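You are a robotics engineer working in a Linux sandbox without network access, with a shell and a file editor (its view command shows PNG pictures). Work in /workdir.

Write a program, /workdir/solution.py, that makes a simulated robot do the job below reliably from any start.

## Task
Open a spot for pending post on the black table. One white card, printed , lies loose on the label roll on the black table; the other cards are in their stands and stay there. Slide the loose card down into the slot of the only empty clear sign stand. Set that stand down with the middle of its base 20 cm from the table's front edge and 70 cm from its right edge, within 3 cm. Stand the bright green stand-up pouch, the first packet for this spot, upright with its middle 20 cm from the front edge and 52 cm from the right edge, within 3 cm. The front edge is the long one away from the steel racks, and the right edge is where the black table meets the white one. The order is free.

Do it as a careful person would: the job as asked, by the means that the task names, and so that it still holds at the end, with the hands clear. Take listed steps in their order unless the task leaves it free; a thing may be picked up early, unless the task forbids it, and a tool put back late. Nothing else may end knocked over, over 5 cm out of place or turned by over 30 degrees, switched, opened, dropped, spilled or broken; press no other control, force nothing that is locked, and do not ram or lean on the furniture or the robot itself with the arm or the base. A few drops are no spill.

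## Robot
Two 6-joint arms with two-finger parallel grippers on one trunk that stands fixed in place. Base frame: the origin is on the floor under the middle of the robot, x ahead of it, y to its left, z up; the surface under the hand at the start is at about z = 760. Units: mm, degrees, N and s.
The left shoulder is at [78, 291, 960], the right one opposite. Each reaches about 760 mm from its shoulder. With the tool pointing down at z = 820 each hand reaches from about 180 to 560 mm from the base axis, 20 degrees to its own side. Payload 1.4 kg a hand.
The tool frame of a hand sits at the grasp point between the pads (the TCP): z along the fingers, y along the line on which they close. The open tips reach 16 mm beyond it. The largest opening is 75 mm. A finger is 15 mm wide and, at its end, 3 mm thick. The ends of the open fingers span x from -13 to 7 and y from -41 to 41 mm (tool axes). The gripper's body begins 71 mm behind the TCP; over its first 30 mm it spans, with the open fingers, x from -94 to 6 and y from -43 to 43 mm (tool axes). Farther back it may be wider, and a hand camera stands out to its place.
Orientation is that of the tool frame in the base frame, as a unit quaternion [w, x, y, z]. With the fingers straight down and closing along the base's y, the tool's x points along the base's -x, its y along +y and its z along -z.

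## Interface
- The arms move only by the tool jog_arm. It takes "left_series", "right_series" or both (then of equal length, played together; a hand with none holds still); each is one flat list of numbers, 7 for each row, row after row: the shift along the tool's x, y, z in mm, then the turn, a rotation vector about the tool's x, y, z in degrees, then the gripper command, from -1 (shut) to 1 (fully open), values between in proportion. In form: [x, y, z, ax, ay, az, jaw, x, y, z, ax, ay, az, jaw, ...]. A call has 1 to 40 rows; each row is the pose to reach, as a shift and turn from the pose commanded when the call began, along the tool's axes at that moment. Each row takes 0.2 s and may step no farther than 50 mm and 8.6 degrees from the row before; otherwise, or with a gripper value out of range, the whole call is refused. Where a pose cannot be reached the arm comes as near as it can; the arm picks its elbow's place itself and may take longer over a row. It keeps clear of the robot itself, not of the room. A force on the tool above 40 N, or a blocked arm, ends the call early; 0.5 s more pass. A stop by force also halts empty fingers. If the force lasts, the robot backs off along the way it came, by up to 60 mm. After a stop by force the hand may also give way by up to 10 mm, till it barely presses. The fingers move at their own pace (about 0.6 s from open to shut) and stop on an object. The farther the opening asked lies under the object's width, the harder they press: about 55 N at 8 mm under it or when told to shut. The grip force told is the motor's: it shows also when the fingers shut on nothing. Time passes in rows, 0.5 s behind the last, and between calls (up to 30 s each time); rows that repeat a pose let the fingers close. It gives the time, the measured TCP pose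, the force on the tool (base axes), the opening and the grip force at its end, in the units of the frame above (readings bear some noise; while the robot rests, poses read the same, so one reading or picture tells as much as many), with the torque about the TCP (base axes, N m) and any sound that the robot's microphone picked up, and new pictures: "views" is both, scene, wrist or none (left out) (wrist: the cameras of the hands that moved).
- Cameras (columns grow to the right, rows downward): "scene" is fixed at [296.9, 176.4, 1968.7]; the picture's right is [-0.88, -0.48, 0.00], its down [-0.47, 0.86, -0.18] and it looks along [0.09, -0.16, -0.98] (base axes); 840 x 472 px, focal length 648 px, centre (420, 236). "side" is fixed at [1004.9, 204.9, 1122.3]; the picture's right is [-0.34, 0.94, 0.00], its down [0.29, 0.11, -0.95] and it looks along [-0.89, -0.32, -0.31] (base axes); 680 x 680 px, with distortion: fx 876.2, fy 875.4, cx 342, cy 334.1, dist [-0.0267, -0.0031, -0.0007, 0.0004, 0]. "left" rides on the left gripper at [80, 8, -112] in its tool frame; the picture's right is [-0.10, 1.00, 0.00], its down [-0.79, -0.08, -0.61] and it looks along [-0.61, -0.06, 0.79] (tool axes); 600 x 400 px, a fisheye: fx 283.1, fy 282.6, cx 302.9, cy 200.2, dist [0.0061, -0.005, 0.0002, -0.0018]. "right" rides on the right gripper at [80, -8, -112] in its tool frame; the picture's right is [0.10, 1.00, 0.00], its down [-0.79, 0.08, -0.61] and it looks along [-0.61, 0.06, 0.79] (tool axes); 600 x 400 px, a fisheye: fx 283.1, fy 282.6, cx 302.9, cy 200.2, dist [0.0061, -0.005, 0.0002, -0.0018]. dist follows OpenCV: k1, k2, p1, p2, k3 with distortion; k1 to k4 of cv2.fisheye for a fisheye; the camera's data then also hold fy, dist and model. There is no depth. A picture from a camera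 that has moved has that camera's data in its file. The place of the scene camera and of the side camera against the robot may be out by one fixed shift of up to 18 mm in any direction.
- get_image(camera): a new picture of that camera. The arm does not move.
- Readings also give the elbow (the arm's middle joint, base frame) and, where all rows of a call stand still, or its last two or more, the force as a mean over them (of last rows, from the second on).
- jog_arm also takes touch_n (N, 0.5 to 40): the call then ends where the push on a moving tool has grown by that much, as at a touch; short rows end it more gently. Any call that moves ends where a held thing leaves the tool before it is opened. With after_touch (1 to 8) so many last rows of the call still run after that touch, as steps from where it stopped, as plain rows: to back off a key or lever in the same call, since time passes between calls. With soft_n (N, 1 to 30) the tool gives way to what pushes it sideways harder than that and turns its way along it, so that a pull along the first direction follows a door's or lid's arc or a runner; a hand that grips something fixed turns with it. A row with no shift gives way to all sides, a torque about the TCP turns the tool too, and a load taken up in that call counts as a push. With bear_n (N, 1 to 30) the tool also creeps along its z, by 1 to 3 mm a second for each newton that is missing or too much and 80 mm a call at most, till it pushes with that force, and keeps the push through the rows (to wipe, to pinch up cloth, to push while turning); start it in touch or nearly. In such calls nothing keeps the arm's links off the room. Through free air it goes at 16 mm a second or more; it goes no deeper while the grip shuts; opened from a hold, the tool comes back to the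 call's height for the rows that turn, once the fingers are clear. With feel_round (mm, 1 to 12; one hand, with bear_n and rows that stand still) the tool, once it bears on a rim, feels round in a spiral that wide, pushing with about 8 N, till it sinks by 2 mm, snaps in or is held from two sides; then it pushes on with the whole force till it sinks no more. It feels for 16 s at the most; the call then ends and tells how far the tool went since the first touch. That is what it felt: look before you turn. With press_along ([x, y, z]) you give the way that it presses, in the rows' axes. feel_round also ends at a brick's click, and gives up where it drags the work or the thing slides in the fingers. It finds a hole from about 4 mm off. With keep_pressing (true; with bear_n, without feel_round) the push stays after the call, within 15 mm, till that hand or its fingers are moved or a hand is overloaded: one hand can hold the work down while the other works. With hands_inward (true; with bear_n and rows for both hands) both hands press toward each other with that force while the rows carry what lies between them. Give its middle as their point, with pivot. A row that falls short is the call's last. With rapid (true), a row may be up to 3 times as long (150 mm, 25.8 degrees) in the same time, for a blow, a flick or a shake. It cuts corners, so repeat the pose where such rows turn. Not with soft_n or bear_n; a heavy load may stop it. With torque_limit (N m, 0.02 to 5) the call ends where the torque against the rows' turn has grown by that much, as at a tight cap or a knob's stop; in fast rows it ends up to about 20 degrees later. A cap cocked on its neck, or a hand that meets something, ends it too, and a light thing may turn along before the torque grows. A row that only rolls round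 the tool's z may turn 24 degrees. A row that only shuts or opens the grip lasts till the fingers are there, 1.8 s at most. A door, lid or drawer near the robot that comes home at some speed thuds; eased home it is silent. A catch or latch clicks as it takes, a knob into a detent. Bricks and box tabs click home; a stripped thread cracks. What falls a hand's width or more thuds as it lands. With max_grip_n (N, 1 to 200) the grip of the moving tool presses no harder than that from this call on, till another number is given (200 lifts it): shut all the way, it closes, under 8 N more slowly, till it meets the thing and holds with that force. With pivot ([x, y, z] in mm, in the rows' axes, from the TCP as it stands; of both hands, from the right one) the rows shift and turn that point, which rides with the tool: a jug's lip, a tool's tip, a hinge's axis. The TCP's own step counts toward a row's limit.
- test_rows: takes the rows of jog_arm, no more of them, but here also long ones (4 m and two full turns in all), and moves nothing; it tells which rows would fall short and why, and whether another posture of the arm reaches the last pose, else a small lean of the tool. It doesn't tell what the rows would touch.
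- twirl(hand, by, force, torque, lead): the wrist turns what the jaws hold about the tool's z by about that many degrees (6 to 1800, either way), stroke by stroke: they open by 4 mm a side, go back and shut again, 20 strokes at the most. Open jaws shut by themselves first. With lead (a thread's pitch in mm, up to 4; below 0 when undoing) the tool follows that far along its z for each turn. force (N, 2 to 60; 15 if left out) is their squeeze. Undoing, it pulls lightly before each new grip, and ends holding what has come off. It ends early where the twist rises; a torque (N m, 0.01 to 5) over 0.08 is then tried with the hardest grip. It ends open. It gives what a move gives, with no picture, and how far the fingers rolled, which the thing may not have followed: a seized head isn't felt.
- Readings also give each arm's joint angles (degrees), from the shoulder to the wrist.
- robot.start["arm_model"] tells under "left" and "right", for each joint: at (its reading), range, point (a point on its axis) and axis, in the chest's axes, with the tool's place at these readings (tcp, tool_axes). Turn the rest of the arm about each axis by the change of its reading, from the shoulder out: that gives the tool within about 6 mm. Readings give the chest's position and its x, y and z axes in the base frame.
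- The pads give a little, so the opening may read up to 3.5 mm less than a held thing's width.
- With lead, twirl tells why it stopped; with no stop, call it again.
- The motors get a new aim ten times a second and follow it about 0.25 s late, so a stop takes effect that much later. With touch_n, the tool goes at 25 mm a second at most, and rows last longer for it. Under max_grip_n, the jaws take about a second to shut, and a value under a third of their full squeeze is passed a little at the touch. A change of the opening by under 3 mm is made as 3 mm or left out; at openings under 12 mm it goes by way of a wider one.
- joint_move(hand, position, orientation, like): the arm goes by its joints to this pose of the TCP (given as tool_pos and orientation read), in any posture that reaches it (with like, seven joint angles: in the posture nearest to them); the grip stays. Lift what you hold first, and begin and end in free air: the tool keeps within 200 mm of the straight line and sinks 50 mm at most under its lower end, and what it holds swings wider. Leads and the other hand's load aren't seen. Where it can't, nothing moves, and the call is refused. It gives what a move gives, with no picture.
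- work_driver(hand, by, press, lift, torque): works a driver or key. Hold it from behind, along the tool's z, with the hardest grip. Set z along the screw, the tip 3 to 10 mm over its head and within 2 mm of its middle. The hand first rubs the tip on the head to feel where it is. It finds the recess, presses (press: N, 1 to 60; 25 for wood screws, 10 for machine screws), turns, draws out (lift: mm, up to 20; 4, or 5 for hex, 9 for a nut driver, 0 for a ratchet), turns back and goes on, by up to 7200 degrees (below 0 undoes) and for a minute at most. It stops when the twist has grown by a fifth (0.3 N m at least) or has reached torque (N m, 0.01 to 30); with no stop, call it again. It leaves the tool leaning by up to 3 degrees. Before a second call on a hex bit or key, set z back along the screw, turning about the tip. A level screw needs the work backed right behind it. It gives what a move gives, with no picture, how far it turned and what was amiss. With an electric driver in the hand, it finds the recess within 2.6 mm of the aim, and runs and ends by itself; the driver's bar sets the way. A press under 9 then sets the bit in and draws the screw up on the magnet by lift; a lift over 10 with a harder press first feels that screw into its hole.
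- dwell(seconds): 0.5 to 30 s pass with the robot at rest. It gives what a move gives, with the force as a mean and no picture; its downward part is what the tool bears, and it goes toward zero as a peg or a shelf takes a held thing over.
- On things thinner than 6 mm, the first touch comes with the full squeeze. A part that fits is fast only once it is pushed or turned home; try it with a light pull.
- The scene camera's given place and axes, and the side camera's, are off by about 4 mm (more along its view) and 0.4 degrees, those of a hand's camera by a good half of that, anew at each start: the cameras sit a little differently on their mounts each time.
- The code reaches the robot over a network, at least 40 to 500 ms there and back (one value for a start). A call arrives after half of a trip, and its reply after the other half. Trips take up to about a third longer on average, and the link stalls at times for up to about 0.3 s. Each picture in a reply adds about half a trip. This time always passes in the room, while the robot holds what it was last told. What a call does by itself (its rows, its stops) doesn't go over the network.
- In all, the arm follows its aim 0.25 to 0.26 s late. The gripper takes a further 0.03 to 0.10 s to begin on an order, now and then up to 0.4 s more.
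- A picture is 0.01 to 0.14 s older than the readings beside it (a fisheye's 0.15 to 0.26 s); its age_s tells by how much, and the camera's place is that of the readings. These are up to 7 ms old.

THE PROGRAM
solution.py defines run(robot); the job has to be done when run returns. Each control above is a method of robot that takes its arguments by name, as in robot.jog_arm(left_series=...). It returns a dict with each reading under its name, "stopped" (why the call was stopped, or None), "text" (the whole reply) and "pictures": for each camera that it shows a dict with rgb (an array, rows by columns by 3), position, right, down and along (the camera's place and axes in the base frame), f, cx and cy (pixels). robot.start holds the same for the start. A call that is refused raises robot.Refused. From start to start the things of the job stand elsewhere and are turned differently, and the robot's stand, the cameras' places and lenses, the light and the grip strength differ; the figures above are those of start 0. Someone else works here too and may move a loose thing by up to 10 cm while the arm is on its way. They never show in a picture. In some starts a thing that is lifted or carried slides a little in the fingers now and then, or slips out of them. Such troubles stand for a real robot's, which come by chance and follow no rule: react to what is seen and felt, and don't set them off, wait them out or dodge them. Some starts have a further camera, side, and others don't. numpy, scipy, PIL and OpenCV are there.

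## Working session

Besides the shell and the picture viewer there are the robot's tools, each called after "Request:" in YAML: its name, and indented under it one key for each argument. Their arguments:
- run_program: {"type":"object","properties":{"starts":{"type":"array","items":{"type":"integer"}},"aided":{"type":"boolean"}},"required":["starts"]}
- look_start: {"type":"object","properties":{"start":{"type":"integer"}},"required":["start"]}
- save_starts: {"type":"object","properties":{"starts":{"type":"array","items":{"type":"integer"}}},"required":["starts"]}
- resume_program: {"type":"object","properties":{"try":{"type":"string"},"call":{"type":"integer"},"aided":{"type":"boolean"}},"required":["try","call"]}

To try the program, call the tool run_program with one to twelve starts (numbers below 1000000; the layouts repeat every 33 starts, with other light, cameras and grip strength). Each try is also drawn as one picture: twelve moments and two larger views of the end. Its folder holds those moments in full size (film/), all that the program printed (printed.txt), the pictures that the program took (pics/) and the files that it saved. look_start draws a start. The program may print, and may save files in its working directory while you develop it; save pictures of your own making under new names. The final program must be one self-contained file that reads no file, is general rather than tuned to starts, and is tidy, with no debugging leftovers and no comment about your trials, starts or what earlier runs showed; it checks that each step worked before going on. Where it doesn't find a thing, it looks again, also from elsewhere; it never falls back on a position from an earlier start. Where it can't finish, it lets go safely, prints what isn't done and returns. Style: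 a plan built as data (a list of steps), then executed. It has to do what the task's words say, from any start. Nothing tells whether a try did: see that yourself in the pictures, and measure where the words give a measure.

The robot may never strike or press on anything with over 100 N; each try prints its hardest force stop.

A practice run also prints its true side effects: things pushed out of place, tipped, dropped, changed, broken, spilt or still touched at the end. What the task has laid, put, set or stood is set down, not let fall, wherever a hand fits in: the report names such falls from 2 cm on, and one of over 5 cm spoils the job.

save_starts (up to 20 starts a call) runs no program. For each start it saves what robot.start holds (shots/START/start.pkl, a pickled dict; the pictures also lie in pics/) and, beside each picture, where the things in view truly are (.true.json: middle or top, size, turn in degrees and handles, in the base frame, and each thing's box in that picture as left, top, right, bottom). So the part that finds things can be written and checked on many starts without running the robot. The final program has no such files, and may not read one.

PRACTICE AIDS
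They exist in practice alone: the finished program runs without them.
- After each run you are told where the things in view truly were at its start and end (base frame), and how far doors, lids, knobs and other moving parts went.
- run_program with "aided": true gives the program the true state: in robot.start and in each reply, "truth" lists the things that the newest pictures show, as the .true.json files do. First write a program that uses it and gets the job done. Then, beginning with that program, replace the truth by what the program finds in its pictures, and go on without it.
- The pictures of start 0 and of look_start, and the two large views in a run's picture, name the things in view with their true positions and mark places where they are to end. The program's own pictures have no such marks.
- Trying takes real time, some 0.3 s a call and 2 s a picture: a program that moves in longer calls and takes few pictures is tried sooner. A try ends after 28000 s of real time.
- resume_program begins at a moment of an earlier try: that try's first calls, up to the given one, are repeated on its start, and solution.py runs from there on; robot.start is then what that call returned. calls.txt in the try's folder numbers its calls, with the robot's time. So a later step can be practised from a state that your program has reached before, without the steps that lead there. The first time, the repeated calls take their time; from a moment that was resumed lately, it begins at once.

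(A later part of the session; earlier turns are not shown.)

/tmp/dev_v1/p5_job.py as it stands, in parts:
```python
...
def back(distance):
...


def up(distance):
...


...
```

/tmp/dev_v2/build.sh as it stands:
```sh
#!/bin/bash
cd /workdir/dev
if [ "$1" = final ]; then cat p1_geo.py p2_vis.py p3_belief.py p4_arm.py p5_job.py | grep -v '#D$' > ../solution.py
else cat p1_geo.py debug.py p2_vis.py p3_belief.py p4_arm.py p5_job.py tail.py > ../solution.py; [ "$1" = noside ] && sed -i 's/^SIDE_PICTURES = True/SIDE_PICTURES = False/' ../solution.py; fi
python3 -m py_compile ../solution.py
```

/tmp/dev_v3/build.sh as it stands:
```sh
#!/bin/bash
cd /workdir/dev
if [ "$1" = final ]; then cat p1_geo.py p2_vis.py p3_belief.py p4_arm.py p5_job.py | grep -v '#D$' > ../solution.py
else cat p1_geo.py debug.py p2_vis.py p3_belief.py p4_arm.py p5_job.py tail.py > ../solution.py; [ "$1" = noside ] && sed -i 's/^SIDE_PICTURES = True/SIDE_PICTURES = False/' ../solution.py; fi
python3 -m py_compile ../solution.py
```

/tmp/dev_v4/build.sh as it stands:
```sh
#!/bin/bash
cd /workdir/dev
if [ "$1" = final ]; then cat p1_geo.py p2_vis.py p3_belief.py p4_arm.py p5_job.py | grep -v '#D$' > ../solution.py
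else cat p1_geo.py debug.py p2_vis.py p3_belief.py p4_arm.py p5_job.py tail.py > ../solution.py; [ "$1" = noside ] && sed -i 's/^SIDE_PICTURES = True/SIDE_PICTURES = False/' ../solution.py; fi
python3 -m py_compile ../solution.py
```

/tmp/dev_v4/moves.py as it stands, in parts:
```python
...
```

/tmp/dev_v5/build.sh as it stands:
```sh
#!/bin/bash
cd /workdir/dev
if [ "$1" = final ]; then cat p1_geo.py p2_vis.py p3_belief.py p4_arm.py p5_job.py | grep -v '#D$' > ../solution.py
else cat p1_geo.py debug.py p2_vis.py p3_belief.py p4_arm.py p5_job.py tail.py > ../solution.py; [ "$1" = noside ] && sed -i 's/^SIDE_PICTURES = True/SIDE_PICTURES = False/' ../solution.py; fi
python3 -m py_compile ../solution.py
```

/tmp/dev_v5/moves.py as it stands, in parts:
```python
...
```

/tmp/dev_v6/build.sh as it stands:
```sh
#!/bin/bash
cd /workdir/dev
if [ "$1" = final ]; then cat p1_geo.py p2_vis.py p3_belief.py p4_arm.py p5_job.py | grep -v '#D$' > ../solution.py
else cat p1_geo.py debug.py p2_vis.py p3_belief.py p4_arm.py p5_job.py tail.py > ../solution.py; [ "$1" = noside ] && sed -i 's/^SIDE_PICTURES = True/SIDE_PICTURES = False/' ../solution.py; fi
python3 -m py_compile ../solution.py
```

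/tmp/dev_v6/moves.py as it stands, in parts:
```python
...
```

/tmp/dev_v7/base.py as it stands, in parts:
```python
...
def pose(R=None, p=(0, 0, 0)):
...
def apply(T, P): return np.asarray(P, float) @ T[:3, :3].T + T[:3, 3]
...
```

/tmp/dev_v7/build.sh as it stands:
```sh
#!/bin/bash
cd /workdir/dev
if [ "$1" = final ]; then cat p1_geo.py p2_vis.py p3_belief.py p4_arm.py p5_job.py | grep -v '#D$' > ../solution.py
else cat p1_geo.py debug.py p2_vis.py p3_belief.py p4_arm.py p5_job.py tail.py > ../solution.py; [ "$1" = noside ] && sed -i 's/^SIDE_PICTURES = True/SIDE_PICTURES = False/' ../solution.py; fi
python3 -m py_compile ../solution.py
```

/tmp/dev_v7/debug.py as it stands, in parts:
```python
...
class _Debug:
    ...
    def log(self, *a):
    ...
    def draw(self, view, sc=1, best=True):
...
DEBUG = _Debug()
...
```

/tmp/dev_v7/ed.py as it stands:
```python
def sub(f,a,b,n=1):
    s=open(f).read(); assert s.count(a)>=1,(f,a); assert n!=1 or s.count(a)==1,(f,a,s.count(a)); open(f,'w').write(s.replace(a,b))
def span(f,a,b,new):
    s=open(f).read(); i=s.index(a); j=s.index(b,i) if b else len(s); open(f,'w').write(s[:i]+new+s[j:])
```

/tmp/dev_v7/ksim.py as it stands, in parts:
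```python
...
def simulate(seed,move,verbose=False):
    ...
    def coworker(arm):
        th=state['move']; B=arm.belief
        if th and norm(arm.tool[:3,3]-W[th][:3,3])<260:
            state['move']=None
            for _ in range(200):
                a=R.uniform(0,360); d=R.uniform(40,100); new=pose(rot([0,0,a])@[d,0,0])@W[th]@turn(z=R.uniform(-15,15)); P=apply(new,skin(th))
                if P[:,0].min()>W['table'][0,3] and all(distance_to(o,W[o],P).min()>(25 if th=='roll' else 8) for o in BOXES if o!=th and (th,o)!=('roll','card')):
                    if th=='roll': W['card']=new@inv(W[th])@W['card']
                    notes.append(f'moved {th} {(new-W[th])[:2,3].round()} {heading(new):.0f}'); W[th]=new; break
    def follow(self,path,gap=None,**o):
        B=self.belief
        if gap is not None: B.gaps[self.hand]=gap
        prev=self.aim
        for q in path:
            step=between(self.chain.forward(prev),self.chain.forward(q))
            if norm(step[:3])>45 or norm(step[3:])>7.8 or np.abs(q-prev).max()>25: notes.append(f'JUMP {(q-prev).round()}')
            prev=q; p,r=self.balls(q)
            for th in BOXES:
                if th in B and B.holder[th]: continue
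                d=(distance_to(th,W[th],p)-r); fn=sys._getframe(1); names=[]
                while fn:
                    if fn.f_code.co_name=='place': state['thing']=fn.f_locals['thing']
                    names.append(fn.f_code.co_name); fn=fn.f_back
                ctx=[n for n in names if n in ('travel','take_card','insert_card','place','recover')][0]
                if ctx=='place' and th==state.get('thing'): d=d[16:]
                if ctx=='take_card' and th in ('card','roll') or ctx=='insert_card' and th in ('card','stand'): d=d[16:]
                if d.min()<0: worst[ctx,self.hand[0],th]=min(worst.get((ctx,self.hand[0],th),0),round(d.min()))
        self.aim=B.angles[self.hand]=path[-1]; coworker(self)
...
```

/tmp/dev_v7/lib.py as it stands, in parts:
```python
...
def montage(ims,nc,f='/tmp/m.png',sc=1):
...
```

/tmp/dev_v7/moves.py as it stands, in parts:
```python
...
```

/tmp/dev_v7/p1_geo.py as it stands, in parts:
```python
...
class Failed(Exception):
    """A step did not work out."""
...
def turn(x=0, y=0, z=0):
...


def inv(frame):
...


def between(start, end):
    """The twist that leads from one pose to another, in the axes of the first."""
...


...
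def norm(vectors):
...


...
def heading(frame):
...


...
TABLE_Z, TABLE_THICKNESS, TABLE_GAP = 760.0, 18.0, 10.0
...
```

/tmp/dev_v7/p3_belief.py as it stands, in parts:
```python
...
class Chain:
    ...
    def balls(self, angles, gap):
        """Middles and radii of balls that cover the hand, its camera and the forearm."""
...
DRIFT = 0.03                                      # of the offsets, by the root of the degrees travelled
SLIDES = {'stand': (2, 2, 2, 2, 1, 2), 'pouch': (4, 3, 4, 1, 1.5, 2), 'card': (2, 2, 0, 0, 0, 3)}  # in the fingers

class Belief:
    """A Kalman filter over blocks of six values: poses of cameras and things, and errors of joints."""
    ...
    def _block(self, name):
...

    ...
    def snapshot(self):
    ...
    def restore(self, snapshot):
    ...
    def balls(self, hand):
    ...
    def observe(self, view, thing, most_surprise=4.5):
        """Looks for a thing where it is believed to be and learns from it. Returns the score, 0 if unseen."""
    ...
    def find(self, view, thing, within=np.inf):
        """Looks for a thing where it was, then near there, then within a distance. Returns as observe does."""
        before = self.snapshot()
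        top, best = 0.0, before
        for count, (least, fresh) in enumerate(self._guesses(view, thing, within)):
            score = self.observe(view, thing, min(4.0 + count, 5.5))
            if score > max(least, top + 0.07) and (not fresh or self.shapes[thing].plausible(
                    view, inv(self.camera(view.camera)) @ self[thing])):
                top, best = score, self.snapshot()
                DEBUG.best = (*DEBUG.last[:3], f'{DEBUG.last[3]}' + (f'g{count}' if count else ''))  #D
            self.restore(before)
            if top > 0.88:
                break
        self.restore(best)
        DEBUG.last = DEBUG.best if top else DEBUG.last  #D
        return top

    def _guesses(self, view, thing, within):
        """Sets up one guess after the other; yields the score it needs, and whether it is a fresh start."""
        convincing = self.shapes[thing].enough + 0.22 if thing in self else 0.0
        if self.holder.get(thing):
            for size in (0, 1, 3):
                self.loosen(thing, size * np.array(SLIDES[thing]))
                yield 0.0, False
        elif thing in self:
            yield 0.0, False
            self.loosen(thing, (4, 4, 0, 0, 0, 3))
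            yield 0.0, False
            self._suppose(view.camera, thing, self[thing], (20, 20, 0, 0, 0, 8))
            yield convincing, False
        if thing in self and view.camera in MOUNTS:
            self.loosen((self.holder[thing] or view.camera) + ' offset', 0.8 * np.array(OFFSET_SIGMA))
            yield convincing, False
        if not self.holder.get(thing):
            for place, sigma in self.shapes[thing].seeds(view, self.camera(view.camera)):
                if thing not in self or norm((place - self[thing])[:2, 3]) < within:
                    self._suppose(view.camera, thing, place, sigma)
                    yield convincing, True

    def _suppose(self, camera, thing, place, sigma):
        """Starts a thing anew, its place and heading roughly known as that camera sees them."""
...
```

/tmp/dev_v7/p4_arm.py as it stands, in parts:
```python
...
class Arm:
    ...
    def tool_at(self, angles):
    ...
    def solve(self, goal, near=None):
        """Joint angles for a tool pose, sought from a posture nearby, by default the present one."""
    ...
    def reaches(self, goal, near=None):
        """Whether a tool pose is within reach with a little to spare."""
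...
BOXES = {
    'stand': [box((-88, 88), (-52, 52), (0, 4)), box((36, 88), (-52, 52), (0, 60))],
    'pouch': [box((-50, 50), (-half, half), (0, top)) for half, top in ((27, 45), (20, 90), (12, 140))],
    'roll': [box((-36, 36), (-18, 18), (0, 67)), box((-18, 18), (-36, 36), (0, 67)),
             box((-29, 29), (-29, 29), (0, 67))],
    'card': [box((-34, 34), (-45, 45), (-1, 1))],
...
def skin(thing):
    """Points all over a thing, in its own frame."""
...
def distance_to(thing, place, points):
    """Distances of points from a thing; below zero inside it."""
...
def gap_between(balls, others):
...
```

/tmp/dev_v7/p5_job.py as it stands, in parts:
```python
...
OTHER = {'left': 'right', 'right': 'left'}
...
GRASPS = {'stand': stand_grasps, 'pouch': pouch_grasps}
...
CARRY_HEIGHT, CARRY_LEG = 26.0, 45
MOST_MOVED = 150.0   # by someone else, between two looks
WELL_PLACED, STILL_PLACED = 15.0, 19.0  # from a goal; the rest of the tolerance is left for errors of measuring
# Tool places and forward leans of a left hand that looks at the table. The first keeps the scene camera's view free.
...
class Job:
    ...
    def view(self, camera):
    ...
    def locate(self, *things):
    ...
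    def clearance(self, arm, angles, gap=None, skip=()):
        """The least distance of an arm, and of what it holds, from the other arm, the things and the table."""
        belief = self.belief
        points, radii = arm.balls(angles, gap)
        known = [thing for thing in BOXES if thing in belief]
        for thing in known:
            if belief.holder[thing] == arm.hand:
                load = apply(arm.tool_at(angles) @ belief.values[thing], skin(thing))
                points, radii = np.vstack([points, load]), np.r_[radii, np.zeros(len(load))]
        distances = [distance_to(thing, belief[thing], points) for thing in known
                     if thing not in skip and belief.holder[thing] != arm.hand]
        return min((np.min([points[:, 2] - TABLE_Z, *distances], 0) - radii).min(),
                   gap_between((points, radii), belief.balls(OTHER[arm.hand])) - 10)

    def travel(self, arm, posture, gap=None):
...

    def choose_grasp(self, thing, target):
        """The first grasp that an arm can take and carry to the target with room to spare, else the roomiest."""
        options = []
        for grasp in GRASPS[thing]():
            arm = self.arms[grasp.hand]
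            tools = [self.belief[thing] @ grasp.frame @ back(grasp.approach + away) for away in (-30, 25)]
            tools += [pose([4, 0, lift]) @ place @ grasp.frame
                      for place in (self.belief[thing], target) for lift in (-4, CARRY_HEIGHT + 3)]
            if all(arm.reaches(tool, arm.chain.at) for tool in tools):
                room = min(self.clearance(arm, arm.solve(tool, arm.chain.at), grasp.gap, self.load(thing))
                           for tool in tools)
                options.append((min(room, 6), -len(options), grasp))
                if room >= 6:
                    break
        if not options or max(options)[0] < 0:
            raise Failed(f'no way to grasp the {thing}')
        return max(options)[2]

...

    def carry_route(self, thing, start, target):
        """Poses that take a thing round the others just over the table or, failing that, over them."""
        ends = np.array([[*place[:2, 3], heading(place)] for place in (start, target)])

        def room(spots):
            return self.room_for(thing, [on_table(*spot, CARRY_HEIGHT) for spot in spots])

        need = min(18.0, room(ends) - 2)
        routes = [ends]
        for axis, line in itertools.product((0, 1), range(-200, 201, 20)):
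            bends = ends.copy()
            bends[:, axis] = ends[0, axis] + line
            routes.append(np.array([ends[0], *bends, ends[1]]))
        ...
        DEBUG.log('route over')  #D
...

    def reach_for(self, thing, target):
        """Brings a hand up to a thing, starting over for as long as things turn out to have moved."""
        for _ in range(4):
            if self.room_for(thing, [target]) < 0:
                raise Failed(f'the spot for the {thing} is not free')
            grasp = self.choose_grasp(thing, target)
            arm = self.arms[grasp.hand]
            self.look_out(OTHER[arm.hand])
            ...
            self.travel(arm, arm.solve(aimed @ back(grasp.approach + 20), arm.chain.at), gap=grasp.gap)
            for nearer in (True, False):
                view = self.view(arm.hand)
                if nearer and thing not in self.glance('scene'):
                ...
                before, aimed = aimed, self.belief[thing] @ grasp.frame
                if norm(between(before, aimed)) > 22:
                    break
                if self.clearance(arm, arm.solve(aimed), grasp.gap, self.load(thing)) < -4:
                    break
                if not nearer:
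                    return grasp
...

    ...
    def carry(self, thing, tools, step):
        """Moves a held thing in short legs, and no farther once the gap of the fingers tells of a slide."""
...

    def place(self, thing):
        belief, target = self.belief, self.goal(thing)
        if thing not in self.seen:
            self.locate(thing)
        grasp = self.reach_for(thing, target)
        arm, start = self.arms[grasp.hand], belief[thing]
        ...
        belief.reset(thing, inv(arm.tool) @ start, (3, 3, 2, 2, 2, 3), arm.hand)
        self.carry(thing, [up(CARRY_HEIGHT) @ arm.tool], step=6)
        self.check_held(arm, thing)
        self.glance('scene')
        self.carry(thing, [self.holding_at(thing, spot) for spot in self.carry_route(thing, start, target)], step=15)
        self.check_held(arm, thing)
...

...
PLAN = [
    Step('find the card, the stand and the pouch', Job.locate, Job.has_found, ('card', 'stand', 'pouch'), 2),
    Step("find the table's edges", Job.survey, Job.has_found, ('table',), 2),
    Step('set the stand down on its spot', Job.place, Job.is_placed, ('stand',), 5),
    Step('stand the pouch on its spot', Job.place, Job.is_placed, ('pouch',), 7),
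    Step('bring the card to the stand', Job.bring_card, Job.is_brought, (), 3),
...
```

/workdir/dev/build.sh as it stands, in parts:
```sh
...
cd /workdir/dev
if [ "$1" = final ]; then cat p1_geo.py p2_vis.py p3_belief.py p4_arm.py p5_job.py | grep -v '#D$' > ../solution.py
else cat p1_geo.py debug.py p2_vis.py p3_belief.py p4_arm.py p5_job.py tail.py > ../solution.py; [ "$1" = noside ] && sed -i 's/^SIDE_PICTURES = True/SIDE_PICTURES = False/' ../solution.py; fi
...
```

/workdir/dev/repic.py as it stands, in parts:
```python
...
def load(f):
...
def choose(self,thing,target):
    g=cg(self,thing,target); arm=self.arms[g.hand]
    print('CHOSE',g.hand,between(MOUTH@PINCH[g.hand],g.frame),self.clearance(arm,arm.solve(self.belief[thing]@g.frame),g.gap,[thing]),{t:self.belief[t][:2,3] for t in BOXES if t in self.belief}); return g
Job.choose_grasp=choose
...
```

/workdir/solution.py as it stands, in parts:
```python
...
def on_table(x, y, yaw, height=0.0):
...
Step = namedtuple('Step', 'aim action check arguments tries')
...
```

```bash
cd /workdir/dev && python3 - <<'EOF'
from ed import *
f='p5_job.py'
sub(f,'''MOST_MOVED = 150.0   # by someone else, between two looks
''','''ROOM = 18.0          # wanted between a hand, or its load, and the things that it passes
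MOST_MOVED = 150.0   # by someone else, between two looks
''')
sub(f,'''        return min((np.min([points[:, 2] - TABLE_Z, *distances], 0) - radii).min(),
                   gap_between((points, radii), belief.balls(OTHER[arm.hand])) - 10)
''','''        if 'table' not in skip:
            distances.append(points[:, 2] - TABLE_Z)
        return min([gap_between((points, radii), belief.balls(OTHER[arm.hand])) - 10,
                    *((distance - radii).min() for distance in distances)])
''')
span(f,'    def choose_grasp(self, thing, target):','    def carry_route(','''    def room_beside(self, thing, grasp, tools):
        """The least distance of the grasping arm from the other things, with its tool at these poses."""
        arm, skip = self.arms[grasp.hand], ['table', *self.load(thing)]
        return min(self.clearance(arm, arm.solve(tool, arm.chain.at), grasp.gap, skip) for tool in tools)

    def choose_grasp(self, thing, target):
        """The first grasp that an arm can take and carry to the target with ROOM, else the roomiest; and its room."""
        best, most = None, 0.0
        for grasp in GRASPS[thing]():
            arm = self.arms[grasp.hand]
            tools = [self.belief[thing] @ grasp.frame @ back(grasp.approach + away) for away in (-30, 25)]
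            tools += [pose([4, 0, lift]) @ place @ grasp.frame
                      for place in (self.belief[thing], target) for lift in (-4, CARRY_HEIGHT + 3)]
            if most < ROOM and all(arm.reaches(tool, arm.chain.at) for tool in tools):
                room = min(self.room_beside(thing, grasp, tools), ROOM)
                if room > most:
                    best, most = grasp, room
        if best is None:
            raise Failed(f'no way to grasp the {thing}')
        DEBUG.log('grasp', thing, best.hand, [i for i, x in enumerate(GRASPS[thing]()) if x.hand == best.hand and np.allclose(x.frame, best.frame)], most)  #D
        return best, most

    def room_for(self, thing, places):
        """The least distance of a thing, and of the hand that holds it, from the others, were it at these places."""
        belief, points = self.belief, skin(thing)
        radii = np.zeros(len(points))
        if belief.holder[thing]:
            middles, sizes = belief.balls(belief.holder[thing])
            points, radii = np.vstack([points, apply(inv(belief[thing]), middles)]), np.r_[radii, sizes]
        points = np.array([apply(place, points) for place in places])
        return min(((distance_to(other, belief[other], points) - radii).min() for other in BOXES
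                    if other in belief and other not in self.load(thing)), default=np.inf)

''')
sub(f,'def carry_route(self, thing, start, target):','def carry_route(self, thing, target):')
sub(f,"heading(place)] for place in (start, target)])","heading(place)] for place in (self.belief[thing], target)])")
sub(f,'need = min(18.0, room(ends) - 2)','need = min(ROOM, room(ends) - 2)')
sub(f,'            grasp = self.choose_grasp(thing, target)\n','            grasp, room = self.choose_grasp(thing, target)\n')
sub(f,'''                if norm(between(before, aimed)) > 22:
                    break
                if self.clearance(arm, arm.solve(aimed), grasp.gap, self.load(thing)) < -4:
                    break
''','''                if norm(between(before, aimed)) > 22 or self.room_beside(thing, grasp, [aimed]) < room - 4:
                    break
''')
sub(f,'''    def place(self, thing):''','''    def lift(self, thing):
        """Lifts a held thing, drawing it aside first if it would brush another on its way up."""
        arm, lifted = self.arms[self.belief.holder[thing]], up(CARRY_HEIGHT) @ self.belief[thing]
        aside = max((pose([x, y, 0]) for x, y in ((0, 0), (0, 20), (-20, 0), (0, -20), (20, 0))),
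                    key=lambda shift: min(self.room_for(thing, [shift @ lifted]), 12))
        DEBUG.log('lift', aside[:2, 3], self.room_for(thing, [lifted]))  #D
        self.carry(thing, [up(height) @ aside @ arm.tool for height in (5, CARRY_HEIGHT)], step=6)

    def place(self, thing):''')
sub(f,"        self.carry(thing, [up(CARRY_HEIGHT) @ arm.tool], step=6)\n","        self.lift(thing)\n")
sub(f,"self.carry_route(thing, start, target)","self.carry_route(thing, target)")
f='p3_belief.py'
sub(f,'''        self.restore(best)
        DEBUG.last''','''        self.restore(best)
        if top and self._has_jumped(thing, before):
            place = self[thing]
            self.restore(before)  # or else the old place would pull on the new one
            self._suppose(view.camera, thing, place, ROUGHLY)
            if self.observe(view, thing) < top - 0.07:
                self.restore(best)
        DEBUG.last''')
sub(f,'''    def _guesses(self''','''    def _has_jumped(self, thing, snapshot):
        """Whether a thing on the table is far from where a snapshot had it."""
        return not self.holder[thing] and norm(between(snapshot[0].get(thing, self[thing]), self[thing])) > 25

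    def _guesses(self''')
sub(f,"self._suppose(view.camera, thing, self[thing], (20, 20, 0, 0, 0, 8))","self._suppose(view.camera, thing, self[thing], ROUGHLY)")
sub(f,"SLIDES = {","ROUGHLY = (20, 20, 0, 0, 0, 8)                    # known, of a thing on the table\nSLIDES = {")
EOF
sed -i 's/g=cg(self,thing,target); arm=self.arms\[g.hand\]/g,room=cg(self,thing,target); arm=self.arms[g.hand]/; s/if t in self.belief}); return g/if t in self.belief}); return g,room/' repic.py
python3 repic.py 020_start101 ../runs/014_start101/rec.pkl 13 2>&1 | cut -c1-260 | tail -8
```

```text
-- 13 scene
see scene card 1.00 n0.6 [ 562.8 -129.1  827.5] -0.03 
see scene pouch 0.98 n1.4 [ 428.3 -133.9  760. ] -0.49 
see scene roll 0.41 n0.4 [ 551.8 -129.7  760. ] -0.00 
see left stand 1.00 n4.2g2 [545.   15.3 760. ] -0.59 
grasp stand left [1] 18.00
CHOSE left [  3.   -1.5  14.    0.  -15.    0. ] 15.496854390732096 {'stand': array([544.95,  15.34]), 'pouch': array([ 431.01, -134.19]), 'roll': array([ 555.19, -130.79]), 'card': array([ 565.55, -129.67])}
   move left [555.31  36.95 854.72] [0. 0. 0. 0. 0. 0.]
```

```bash
cd /workdir/dev && cat > /tmp/r2.py <<'EOF'
import sys; sys.path.insert(0,'/workdir/dev')
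from lib import *
ob=Belief.observe; VS=[]
def observe(self,view,thing,*a):
    s=ob(self,view,thing,*a)
    if thing=='stand':
        print('     obs',view.camera,s,DEBUG.last,self[thing][:2,3],'off',self.values['left offset'],'sd',np.sqrt(np.diag(self.cov))[self._block('left offset')])
        if not any(v is view for v in VS): VS.append(view)
    return s
Belief.observe=observe
import lib; lib.ROOM=0.5
sys.argv=['x','020_start101','../runs/014_start101/rec.pkl','16']
exec(open('repic.py').read())
ims=[]
for v in VS[-2:]:
    ims.append(DEBUG.draw(v,2)[100:560,140:840])
montage(ims,2)
EOF
rm -f /tmp/m.png; python3 /tmp/r2.py 2>&1 | grep -v '^see\|CHOSE' | cut -c1-230
```

```text
STEP find the card, the stand and the pouch
   move left [ 224.25  439.53 1030.81] [ 0.01 -0.29  0.05  0.08  0.07  0.11]
   move right [ 224.22 -440.95 1031.51] [-0.32 -0.26 -0.14  0.04 -0.02 -0.13]
-- 6 scene
     obs scene 0.98 ('stand', 'scene', np.float64(0.98), np.float64(1.0)) [471.59  51.07] off [0. 0. 0. 0. 0. 0.] sd [0.93 1.31 0.91 2.   1.6  3.01]
STEP find the table's edges
-- 7 right
-- 8 scene
-- 9 left
     obs left 1.0 ('stand', 'left', np.float64(1.0), np.float64(1.5)) [470.81  50.38] off [-0.52 -0.29 -0.4  -1.88 -0.64  1.44] sd [0.79 0.88 0.78 0.86 0.46 0.89]
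STEP set the stand down on its spot
miss stand [-71.36 -96.15]
grasp stand left [0] 0.50
   move left [478.47  53.49 855.  ] [ 0.11 -0.18  0.65 -0.4  -0.19 -0.24]
-- 12 left
-- 13 scene
     obs left 0.0 ('stand', 'left', np.float64(0.68), np.float64(4.4)) [471.82  50.47] off [-0.49 -0.22 -0.41 -1.96 -0.67  1.52] sd [0.82 0.89 0.77 0.86 0.49 0.88]
     obs left 0.0 ('stand', 'left', np.float64(0.68), np.float64(4.3)) [471.82  50.47] off [-0.49 -0.22 -0.41 -1.96 -0.67  1.52] sd [0.82 0.89 0.77 0.86 0.49 0.88]
     obs left 1.0 ('stand', 'left', np.float64(1.0), np.float64(4.2)) [544.98  15.08] off [-0.16  0.29 -0.23 -2.68 -0.91  1.88] sd [0.72 0.52 0.74 0.62 0.41 0.68]
     obs left 1.0 ('stand', 'left', np.float64(1.0), np.float64(1.1)) [544.95  15.34] off [-0.18  0.26 -0.22 -2.64 -0.91  1.86] sd [0.71 0.52 0.74 0.62 0.41 0.68]
grasp stand left [0] 0.50
   move left [555.87  21.06 855.52] [-0.38  0.05  0.23 -0.5  -0.1  -0.14]
-- 15 left
-- 16 scene
     obs left 1.0 ('stand', 'left', np.float64(1.0), np.float64(1.4)) [560.32   6.68] off [ 0.    0.46 -0.33 -2.9  -0.9   2.03] sd [0.69 0.44 0.74 0.58 0.41 0.65]
   move left [581.82   8.48 842.51] [ 0.04  0.37 -1.16  0.87  0.02  0.43]
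```

View /tmp/m.png

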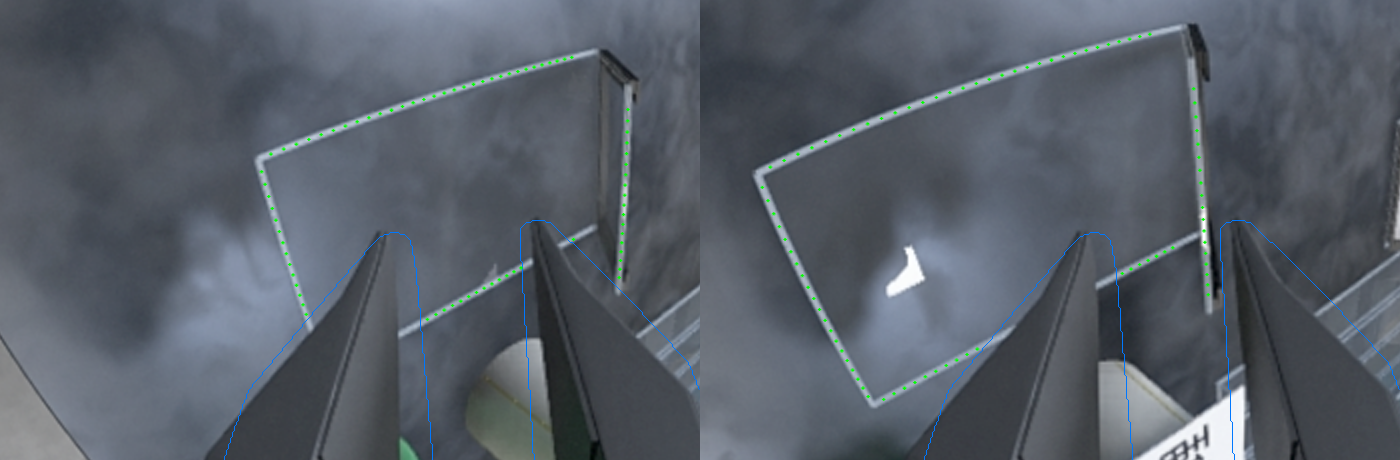

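```bash
cd /workdir/dev && cp /tmp/dev_v7/p3_belief.py p3_belief.py && python3 - <<'EOF'
from ed import *
f='p5_job.py'
sub(f,'''        for _ in range(4):
            if self.room_for(thing, [target]) < 0:''','''        for look_anew in (False, True, False, True, False):
            if look_anew or thing not in self.seen:
                self.locate(thing)
            if self.room_for(thing, [target]) < 0:''')
sub(f,'''        if thing not in self.seen:
            self.locate(thing)
        grasp = self.reach_for''','''        grasp = self.reach_for''')
sub(f,"            for nearer in (True, False):\n","            for nearer, leeway in ((True, 22), (False, 10)):\n")
sub(f,"norm(between(before, aimed)) > 22 or","norm(between(before, aimed)) > leeway or")
sub('ksim.py',"if d.min()<0: worst[ctx,self.hand[0],th]=min(worst.get((ctx,self.hand[0],th),0),round(d.min()))","if d.min()<(10 if ctx=='place' and th!=state.get('thing') else 0): worst[ctx,self.hand[0],th]=min(worst.get((ctx,self.hand[0],th),99),round(d.min()))\n                for o in ('stand','pouch'):\n                    if o in B and B.holder[o]==self.hand:\n                        e=distance_to(th,W[th],apply(self.tool_at(q)@B.values[o],skin(o))).min()\n                        if e<5: worst['load',o,th]=min(worst.get(('load',o,th),99),round(e))")
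sub('ksim.py',"@turn(z=R.uniform(-15,15))","@turn(z=R.uniform(-1,1)*float(os.environ.get('YAW',15)))")
sub('ksim.py',"a=R.uniform(0,360)","a=R.uniform(*eval(os.environ.get('DIR','0,360')))")
EOF
./build.sh final; (YAW=3 DIR=-150,0 timeout 560 python3 ksim.py 1100 1165 stand > /tmp/ks_a.txt 2>&1; echo end $? >> /tmp/ks_a.txt) & (YAW=3 DIR=-150,0 timeout 560 python3 ksim.py 1166 1231 stand > /tmp/ks_b.txt 2>&1; echo end $? >> /tmp/ks_b.txt); wait; cut -c1-300 /tmp/ks_a.txt /tmp/ks_b.txt | sed "s/, 'stand\[0. 0. 0.\]', 'pouch\[0. 0. 0.\]'//"
```

```text
end 0
end 0
```

```bash
cd /workdir && rm -rf dev_old && cp -r /tmp/dev_v7 dev_old && cp dev/ksim.py dev_old/ && (cd dev_old && YAW=3 DIR=-150,0 timeout 400 python3 ksim.py 1100 1140 stand 2>&1 | cut -c1-250 | sed "s/, 'stand\[0. 0. 0.\]', 'pouch\[0. 0. 0.\]'//" > /tmp/ks_a.txt) & cd /workdir/dev && cat > /tmp/k5.py <<'EOF'
import sys; sys.path.insert(0,'/workdir/dev')
import ksim,collections
from lib import *
C=collections.Counter(); del PLAN[3:]
for s in range(1100,1200):
    DEBUG.lines.clear(); ksim.simulate(s,'stand')
    g=[l for l in DEBUG.lines if l.startswith('grasp stand')]; l=[l for l in DEBUG.lines if l.startswith('lift')][0]
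    C[' '.join(g[-1].split()[2:4]),l.split(']')[0]]+=1
    if float(g[-1].split()[-1])<18: print(s,g[-1],l)
print(C)
EOF
YAW=3 DIR=-150,0 timeout 500 python3 /tmp/k5.py; wait; echo OLD; cat /tmp/ks_a.txt; rm -rf /workdir/dev_old
```

```text
1147 grasp stand left [3] 17.07 lift [ 0. 20.] 8.09
Counter({('left [0]', 'lift [0. 0.'): 35, ('left [1]', 'lift [0. 0.'): 24, ('left [3]', 'lift [0. 0.'): 18, ('left [1]', 'lift [ 0. 20.'): 12, ('left [0]', 'lift [ 0. 20.'): 6, ('left [3]', 'lift [ 0. 20.'): 5})
OLD
1112 [ 290. -540.] ['moved stand [-26. -32.] -0'] {('place', 'l', 'card'): 9} ['Done.']  5s
1115 [ 240. -540.] ['moved stand [ 51. -44.] 1'] {('place', 'l', 'roll'): 10} ['Done.']  6s
1132 [ 340. -540.] ['moved stand [-39. -40.] 2'] {('place', 'l', 'pouch'): 8} ['Done.']  5s
```

```bash
cd /workdir/dev && cat > drill2.py <<'EOF'

def _park(job):
    x, y, _ = job.belief['card'][:3, 3]
    dx = [-12, -50, -30, 5][int(abs(job.robot.start['left_tool_pos'][0]) * 10) % 4]
    job.goal = lambda thing: on_table(x + dx, y + 45 + 52 + 11, 0)
    DEBUG.log('DRILL', dx)
    job.parked = True
    try: job.place('stand')
    finally: del job.goal
PLAN.insert(2, Step('drill', _park, lambda job: hasattr(job, 'parked'), (), 1))
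EOF
./build.sh noside && cat drill2.py >> ../solution.py
```

```text
(no output)
```

Request:
run_program:
  starts: [101,21,31,17,606,3,1015,1016]
  aided: true

```text
start 101: the program ran to its end; ended at 177 s after 120 calls; force stops 0; side effects: none; picture: runs/023_start101/film.png
truly, at the start (base frame, mm): status card middle [560.0, -120.0, 828.0], turned 90.0 degrees; pending sign stand slot top [551.0, 59.0, 767.0], turned 90.0 degrees; pending sign stand middle [469.0, 59.0, 786.0], turned 90.0 degrees; black table middle [779.0, 530.0, 380.0], turned -90.0 degrees; green stand-up pouch middle [425.0, -124.0, 830.0], turned -90.0 degrees; label roll middle [550.0, -120.0, 793.0], turned -90.0 degrees
truly, at the end (base frame, mm): status card middle [603.0, 160.0, 793.0], turned 90.0 degrees; pending sign stand slot top [624.0, 161.0, 767.0], turned 90.0 degrees; pending sign stand middle [542.0, 160.0, 786.0], turned 90.0 degrees; black table middle [779.0, 530.0, 380.0], turned -90.0 degrees; green stand-up pouch middle [540.0, -32.0, 828.0]
Done.

start 21: the program ran to its end; ended at 164 s after 120 calls; force stops 0; side effects: none; picture: runs/023_start21/film.png
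truly, at the start (base frame, mm): status card middle [460.0, -120.0, 828.0], turned 90.0 degrees; pending sign stand slot top [422.0, 45.0, 767.0], turned 90.0 degrees; pending sign stand middle [340.0, 45.0, 786.0], turned 90.0 degrees; black table middle [679.0, 530.0, 380.0], turned -90.0 degrees; green stand-up pouch middle [293.0, -134.0, 830.0], turned -90.0 degrees; label roll middle [450.0, -120.0, 793.0], turned -90.0 degrees; small kraft pending parcel middle [555.0, -440.0, 795.0], turned -88.0 degrees; dented exception parcel middle [592.0, -615.0, 791.0], turned -95.0 degrees
truly, at the end (base frame, mm): status card middle [501.0, 157.0, 793.0], turned 91.0 degrees; pending sign stand slot top [523.0, 158.0, 767.0], turned 91.0 degrees; pending sign stand middle [441.0, 156.0, 786.0], turned 91.0 degrees; black table middle [679.0, 530.0, 380.0], turned -90.0 degrees; green stand-up pouch middle [431.0, -17.0, 828.0]; small kraft pending parcel middle [555.0, -440.0, 795.0], turned -88.0 degrees
Done.

start 31: the program ran to its end; ended at 175 s after 114 calls; force stops 0; side effects: none; picture: runs/023_start31/film.png
truly, at the start (base frame, mm): status card middle [510.0, -170.0, 828.0], turned 90.0 degrees; pending sign stand slot top [487.0, -12.0, 767.0], turned 90.0 degrees; pending sign stand middle [405.0, -12.0, 786.0], turned 90.0 degrees; black table middle [729.0, 480.0, 380.0], turned -90.0 degrees; green stand-up pouch middle [391.0, -192.0, 830.0], turned -90.0 degrees; label roll middle [500.0, -170.0, 793.0], turned -90.0 degrees
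truly, at the end (base frame, mm): status card middle [554.0, 107.0, 793.0], turned 90.0 degrees; pending sign stand slot top [575.0, 108.0, 767.0], turned 90.0 degrees; pending sign stand middle [493.0, 107.0, 786.0], turned 90.0 degrees; black table middle [729.0, 480.0, 380.0], turned -90.0 degrees; green stand-up pouch middle [484.0, -76.0, 828.0]; small kraft pending parcel middle [605.0, -490.0, 795.0], turned -88.0 degrees
Done.

start 17: the program ran to its end; ended at 240 s after 126 calls; force stops 0; side effects: none; picture: runs/023_start17/film.png
truly, at the start (base frame, mm): status card middle [560.0, -70.0, 828.0], turned 90.0 degrees; pending sign stand slot top [607.0, 90.0, 767.0], turned 90.0 degrees; pending sign stand middle [525.0, 90.0, 786.0], turned 90.0 degrees; black table middle [779.0, 580.0, 380.0], turned -90.0 degrees; green stand-up pouch middle [449.0, -127.0, 830.0], turned -90.0 degrees; label roll middle [550.0, -70.0, 793.0], turned -90.0 degrees
truly, at the end (base frame, mm): status card middle [607.0, 215.0, 793.0], turned 91.0 degrees; pending sign stand slot top [628.0, 215.0, 767.0], turned 91.0 degrees; pending sign stand middle [546.0, 213.0, 786.0], turned 91.0 degrees; black table middle [779.0, 580.0, 380.0], turned -90.0 degrees; green stand-up pouch middle [532.0, 23.0, 828.0]
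Done.

start 606: the program ran to its end; ended at 186 s after 119 calls; force stops 0; side effects: none; picture: runs/023_start606/film.png
truly, at the start (base frame, mm): status card middle [460.0, -120.0, 828.0], turned 90.0 degrees; pending sign stand slot top [423.0, 51.0, 767.0], turned 90.0 degrees; pending sign stand middle [341.0, 51.0, 786.0], turned 90.0 degrees; black table middle [679.0, 530.0, 380.0], turned -90.0 degrees; green stand-up pouch middle [279.0, -195.0, 830.0], turned -90.0 degrees; label roll middle [450.0, -120.0, 793.0], turned -90.0 degrees; small kraft pending parcel middle [555.0, -440.0, 795.0], turned -88.0 degrees
truly, at the end (base frame, mm): status card middle [503.0, 161.0, 793.0], turned 91.0 degrees; pending sign stand slot top [525.0, 160.0, 767.0], turned 91.0 degrees; pending sign stand middle [442.0, 158.0, 786.0], turned 91.0 degrees; black table middle [679.0, 530.0, 380.0], turned -90.0 degrees; green stand-up pouch middle [434.0, -24.0, 828.0]; small kraft pending parcel middle [555.0, -440.0, 795.0], turned -88.0 degrees
Done.

start 3: the program ran to its end; ended at 158 s after 116 calls; force stops 0; side effects: none; picture: runs/023_start3/film.png
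truly, at the start (base frame, mm): status card middle [460.0, -120.0, 828.0], turned 90.0 degrees; pending sign stand slot top [471.0, 33.0, 767.0], turned 90.0 degrees; pending sign stand middle [389.0, 33.0, 786.0], turned 90.0 degrees; black table middle [679.0, 530.0, 380.0], turned -90.0 degrees; green stand-up pouch middle [328.0, -105.0, 830.0], turned -90.0 degrees; label roll middle [450.0, -120.0, 793.0], turned -90.0 degrees; small kraft pending parcel middle [555.0, -440.0, 795.0], turned -88.0 degrees; dented exception parcel middle [592.0, -615.0, 791.0], turned -95.0 degrees
truly, at the end (base frame, mm): status card middle [503.0, 162.0, 793.0], turned 91.0 degrees; pending sign stand slot top [525.0, 161.0, 767.0], turned 91.0 degrees; pending sign stand middle [443.0, 159.0, 786.0], turned 91.0 degrees; black table middle [679.0, 530.0, 380.0], turned -90.0 degrees; green stand-up pouch middle [431.0, -13.0, 828.0]; small kraft pending parcel middle [555.0, -440.0, 795.0], turned -88.0 degrees
Done.

start 1015: the program ran to its end; ended at 227 s after 145 calls; force stops 0; side effects: none; picture: runs/023_start1015/film.png
truly, at the start (base frame, mm): status card middle [560.0, -170.0, 828.0], turned 90.0 degrees; pending sign stand slot top [572.0, 3.0, 767.0], turned 90.0 degrees; pending sign stand middle [490.0, 3.0, 786.0], turned 90.0 degrees; black table middle [779.0, 480.0, 380.0], turned -90.0 degrees; green stand-up pouch middle [438.0, -205.0, 830.0], turned -90.0 degrees; label roll middle [550.0, -170.0, 793.0], turned -90.0 degrees
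truly, at the end (base frame, mm): status card middle [602.0, 106.0, 793.0], turned 90.0 degrees; pending sign stand slot top [623.0, 105.0, 767.0], turned 90.0 degrees; pending sign stand middle [541.0, 105.0, 786.0], turned 90.0 degrees; black table middle [779.0, 480.0, 380.0], turned -90.0 degrees; green stand-up pouch middle [534.0, -80.0, 828.0]
Trouble: the pouch slid in the fingers
Trouble: the pouch slid in the fingers
Done.

start 1016: the program ran to its end; ended at 186 s after 119 calls; force stops 0; side effects: none; picture: runs/023_start1016/film.png
truly, at the start (base frame, mm): status card middle [460.0, -120.0, 828.0], turned 90.0 degrees; pending sign stand slot top [426.0, 31.0, 767.0], turned 90.0 degrees; pending sign stand middle [344.0, 31.0, 786.0], turned 90.0 degrees; black table middle [679.0, 530.0, 380.0], turned -90.0 degrees; green stand-up pouch middle [295.0, -218.0, 830.0], turned -90.0 degrees; label roll middle [450.0, -120.0, 793.0], turned -90.0 degrees; small kraft pending parcel middle [555.0, -440.0, 795.0], turned -88.0 degrees
truly, at the end (base frame, mm): status card middle [503.0, 159.0, 793.0], turned 90.0 degrees; pending sign stand slot top [524.0, 159.0, 767.0], turned 90.0 degrees; pending sign stand middle [442.0, 159.0, 786.0], turned 90.0 degrees; black table middle [679.0, 530.0, 380.0], turned -90.0 degrees; green stand-up pouch middle [435.0, -30.0, 828.0]; small kraft pending parcel middle [555.0, -440.0, 795.0], turned -88.0 degrees; label roll middle [450.0, -120.0, 793.0], turned -90.0 degrees
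Done.
```

```bash
cd /workdir && for r in runs/023_start*; do echo "$(basename $r): $(grep -a '^DRILL\|^grasp\|^lift\|TROUBLE\|^pinch' $r/log.txt | cut -c1-90 | tr '\n' '|')"; done
```

```text
023_start101: DRILL -50|grasp stand left [1] 18.00|grasp stand left [1] 18.00|lift [0. 0.] 144.90|grasp stand left [3] 18.00|lift [ 0. 20.] 2.69|grasp pouch right [12] 18.00|lift [0. 0.] 37.13|pinch [(array([44.5,  0. ]), 3)]|pinch [(array([44.5,  0. ]), 3)]|
023_start1015: DRILL -12|grasp stand left [3] 18.00|lift [0. 0.] 82.68|grasp stand left [3] 14.36|lift [ 0. 20.] 2.12|grasp pouch right [16] 18.00|lift [0. 0.] 24.90|TROUBLE the pouch slid in the fingers @ place lift carry|grasp pouch right [16] 18.00|lift [0. 0.] 40.28|TROUBLE the pouch slid in the fingers @ place lift carry|grasp pouch right [16] 18.00|lift [0. 0.] 47.02|pinch [(array([ 41.5, -10. ]), 0)]|pinch [(array([ 41.5, -10. ]), 0)]|
023_start1016: DRILL 5|grasp stand left [3] 18.00|lift [0. 0.] 53.98|grasp stand left [3] 18.00|lift [ 0. 20.] 9.92|grasp pouch right [0] 18.00|lift [0. 0.] 84.34|pinch [(array([51.5, 10. ]), 6)]|pinch [(array([51., 10.]), 6)]|
023_start17: DRILL 5|grasp stand left [3] 18.00|lift [0. 0.] 63.45|grasp stand left [3] 18.00|lift [0. 0.] 16.04|grasp pouch right [16] 18.00|grasp pouch right [16] 18.00|lift [-20.   0.] 0.89|pinch [(array([ 41.5, -10. ]), 0)]|pinch [(array([ 41.5, -10. ]), 0)]|
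023_start21: DRILL -12|grasp stand left [3] 18.00|lift [0. 0.] 68.70|grasp stand left [3] 18.00|lift [ 0. 20.] 7.75|grasp pouch right [12] 18.00|grasp pouch right [16] 18.00|lift [0. 0.] 65.94|pinch [(array([50., 10.]), 10)]|pinch [(array([50., 10.]), 6)]|
023_start3: DRILL -12|grasp stand left [3] 18.00|lift [0. 0.] 56.59|grasp stand left [3] 17.54|lift [ 0. 20.] 5.76|grasp pouch right [0] 18.00|lift [0. 0.] 30.30|pinch [(array([49.5, 10. ]), 10)]|pinch [(array([44.,  0.]), 13)]|
023_start31: DRILL -12|grasp stand left [3] 18.00|lift [0. 0.] 62.01|grasp stand left [3] 18.00|lift [ 0. 20.] 9.94|grasp pouch right [0] 18.00|lift [0. 0.] 23.85|pinch [(array([ 41.5, -10. ]), 0)]|pinch [(array([ 41.5, -10. ]), 0)]|
023_start606: DRILL -30|grasp stand left [3] 18.00|lift [0. 0.] 74.93|grasp stand left [3] 18.00|lift [ 0. 20.] 11.65|grasp pouch right [4] 18.00|lift [0. 0.] 92.05|pinch [(array([50., 10.]), 6)]|pinch [(array([50., 10.]), 6)]|
```

```bash
cd /workdir; for s in 17 21; do echo "== $s"; sed -n '/STEP stand the pouch/,/STEP bring/p' runs/023_start$s/log.txt | grep -a 'pouch\|lift\|route' | cut -c1-150 | head -22; done; cd dev; python3 moves.py 023 | cut -c1-200 | head -20
```

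```text
== 17
STEP stand the pouch on its spot
miss pouch [ -92.04 -156.21]
grasp pouch right [16] 18.00
see scene pouch 0.81 n1.3 [ 459.9 -129.9  760. ] 0.70 ([449.0, -127.0, 830.0], -90.0, 0)
see right pouch 0.93 n1.4g2 [ 483.7 -127.1  760. ] 2.51 ([449.0, -127.0, 830.0], -90.0, 0)
see scene pouch 0.87 n1.8g2 [ 460.8 -130.3  760. ] -0.22 ([449.0, -127.0, 830.0], -90.0, 0)
grasp pouch right [16] 18.00
see scene pouch 0.85 n1.4 [ 460.4 -130.4  760. ] -0.28 ([449.0, -127.0, 830.0], -90.0, 0)
see right pouch 0.95 n1.2g2 [ 481.2 -128.6  760. ] 2.61 ([449.0, -127.0, 830.0], -90.0, 0)
see right pouch 0.99 n0.9 [ 484.5 -128.3  760. ] 1.99 ([449.0, -127.0, 830.0], -90.0, 0)
lift [-20.   0.] 0.89
see right pouch 0.87 n1.3 [ 458.  -132.2  779.5] -0.85 ([426.0, -130.0, 845.0], None, None)
see scene pouch 0.58 n2.3g1 [ 448.5 -129.6  779.4] -0.47 ([426.0, -130.0, 845.0], None, None)
route 18.00 [[448.0, -130.0, -0.0], [448.0, -130.0, -0.0], [448.0, 26.0, 0.0], [552.0, 26.0, 0.0]]
see right pouch 0.91 n1.2g2 [564.2  24.5 781.2] -3.45 ([535.0, 25.0, 840.0], None, None)
see left pouch 0.94 n2.2 [554.5  24.9 768.4] -4.76 ([535.0, 25.0, 840.0], None, None)
see right pouch 1.00 n0.9 [559.4  27.9 760. ] 1.31 ([532.0, 24.0, 828.0], None, None)
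see scene pouch 1.00 n2.7 [550.8  26.  760. ] 0.51 ([532.0, 23.0, 828.0], None, None)
miss pouch [-2.96 -2.8 ]
miss pouch [-2.96 -2.8 ]
STEP stand the pouch on its spot
miss pouch [-5.23 -3.62]
== 21
STEP stand the pouch on its spot
miss pouch [-145.45 -111.44]
grasp pouch right [12] 18.00
see scene pouch 1.00 n0.6 [ 291.9 -132.   760. ] 0.67 ([293.0, -134.0, 830.0], -90.0, 0)
see right pouch 0.95 n1.3g2 [ 313.7 -138.8  760. ] 2.08 ([293.0, -134.0, 830.0], -90.0, 0)
see scene pouch 0.99 n3.4 [ 299.2 -131.8  760. ] 1.64 ([293.0, -134.0, 830.0], -90.0, 0)
grasp pouch right [16] 18.00
see scene pouch 1.00 n1.4 [ 297.1 -131.3  760. ] 1.38 ([293.0, -134.0, 830.0], -90.0, 0)
see right pouch 0.93 n1.5 [ 298.3 -130.9  760. ] 1.63 ([293.0, -134.0, 830.0], -90.0, 0)
see right pouch 0.96 n1.6 [ 299.2 -130.5  760. ] 1.86 ([293.0, -134.0, 830.0], -90.0, 0)
lift [0. 0.] 65.94
see right pouch 0.95 n2.2g1 [ 288.6 -134.   777.3] 2.16 ([282.0, -144.0, 844.0], None, None)
see scene pouch 1.00 n2.2 [ 282.1 -135.2  776.8] 1.46 ([281.0, -144.0, 844.0], None, None)
route 18.00 [[282.0, -135.0, 1.0], [282.0, -135.0, 1.0], [282.0, -21.0, 1.0], [437.0, -21.0, 1.0]]
see right pouch 1.00 n1.5g2 [447.5 -18.5 777.6] -0.23 ([434.0, -29.0, 851.0], None, None)
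see left pouch 0.96 n1.7 [438.  -22.1 776.6] -0.28 ([433.0, -29.0, 851.0], None, None)
see right pouch 0.94 n1.2 [443.5 -14.1 760. ] 1.70 ([431.0, -17.0, 828.0], None, None)
see scene pouch 0.96 n2.4 [436.4 -11.4 760. ] 1.13 ([431.0, -17.0, 828.0], None, None)
miss pouch [-4.65  4.81]
miss pouch [-4.65  4.81]
STEP stand the pouch on its spot
miss pouch [-6.7   4.15]
023_start101 [9] stand [37. 47.] 92.0
```

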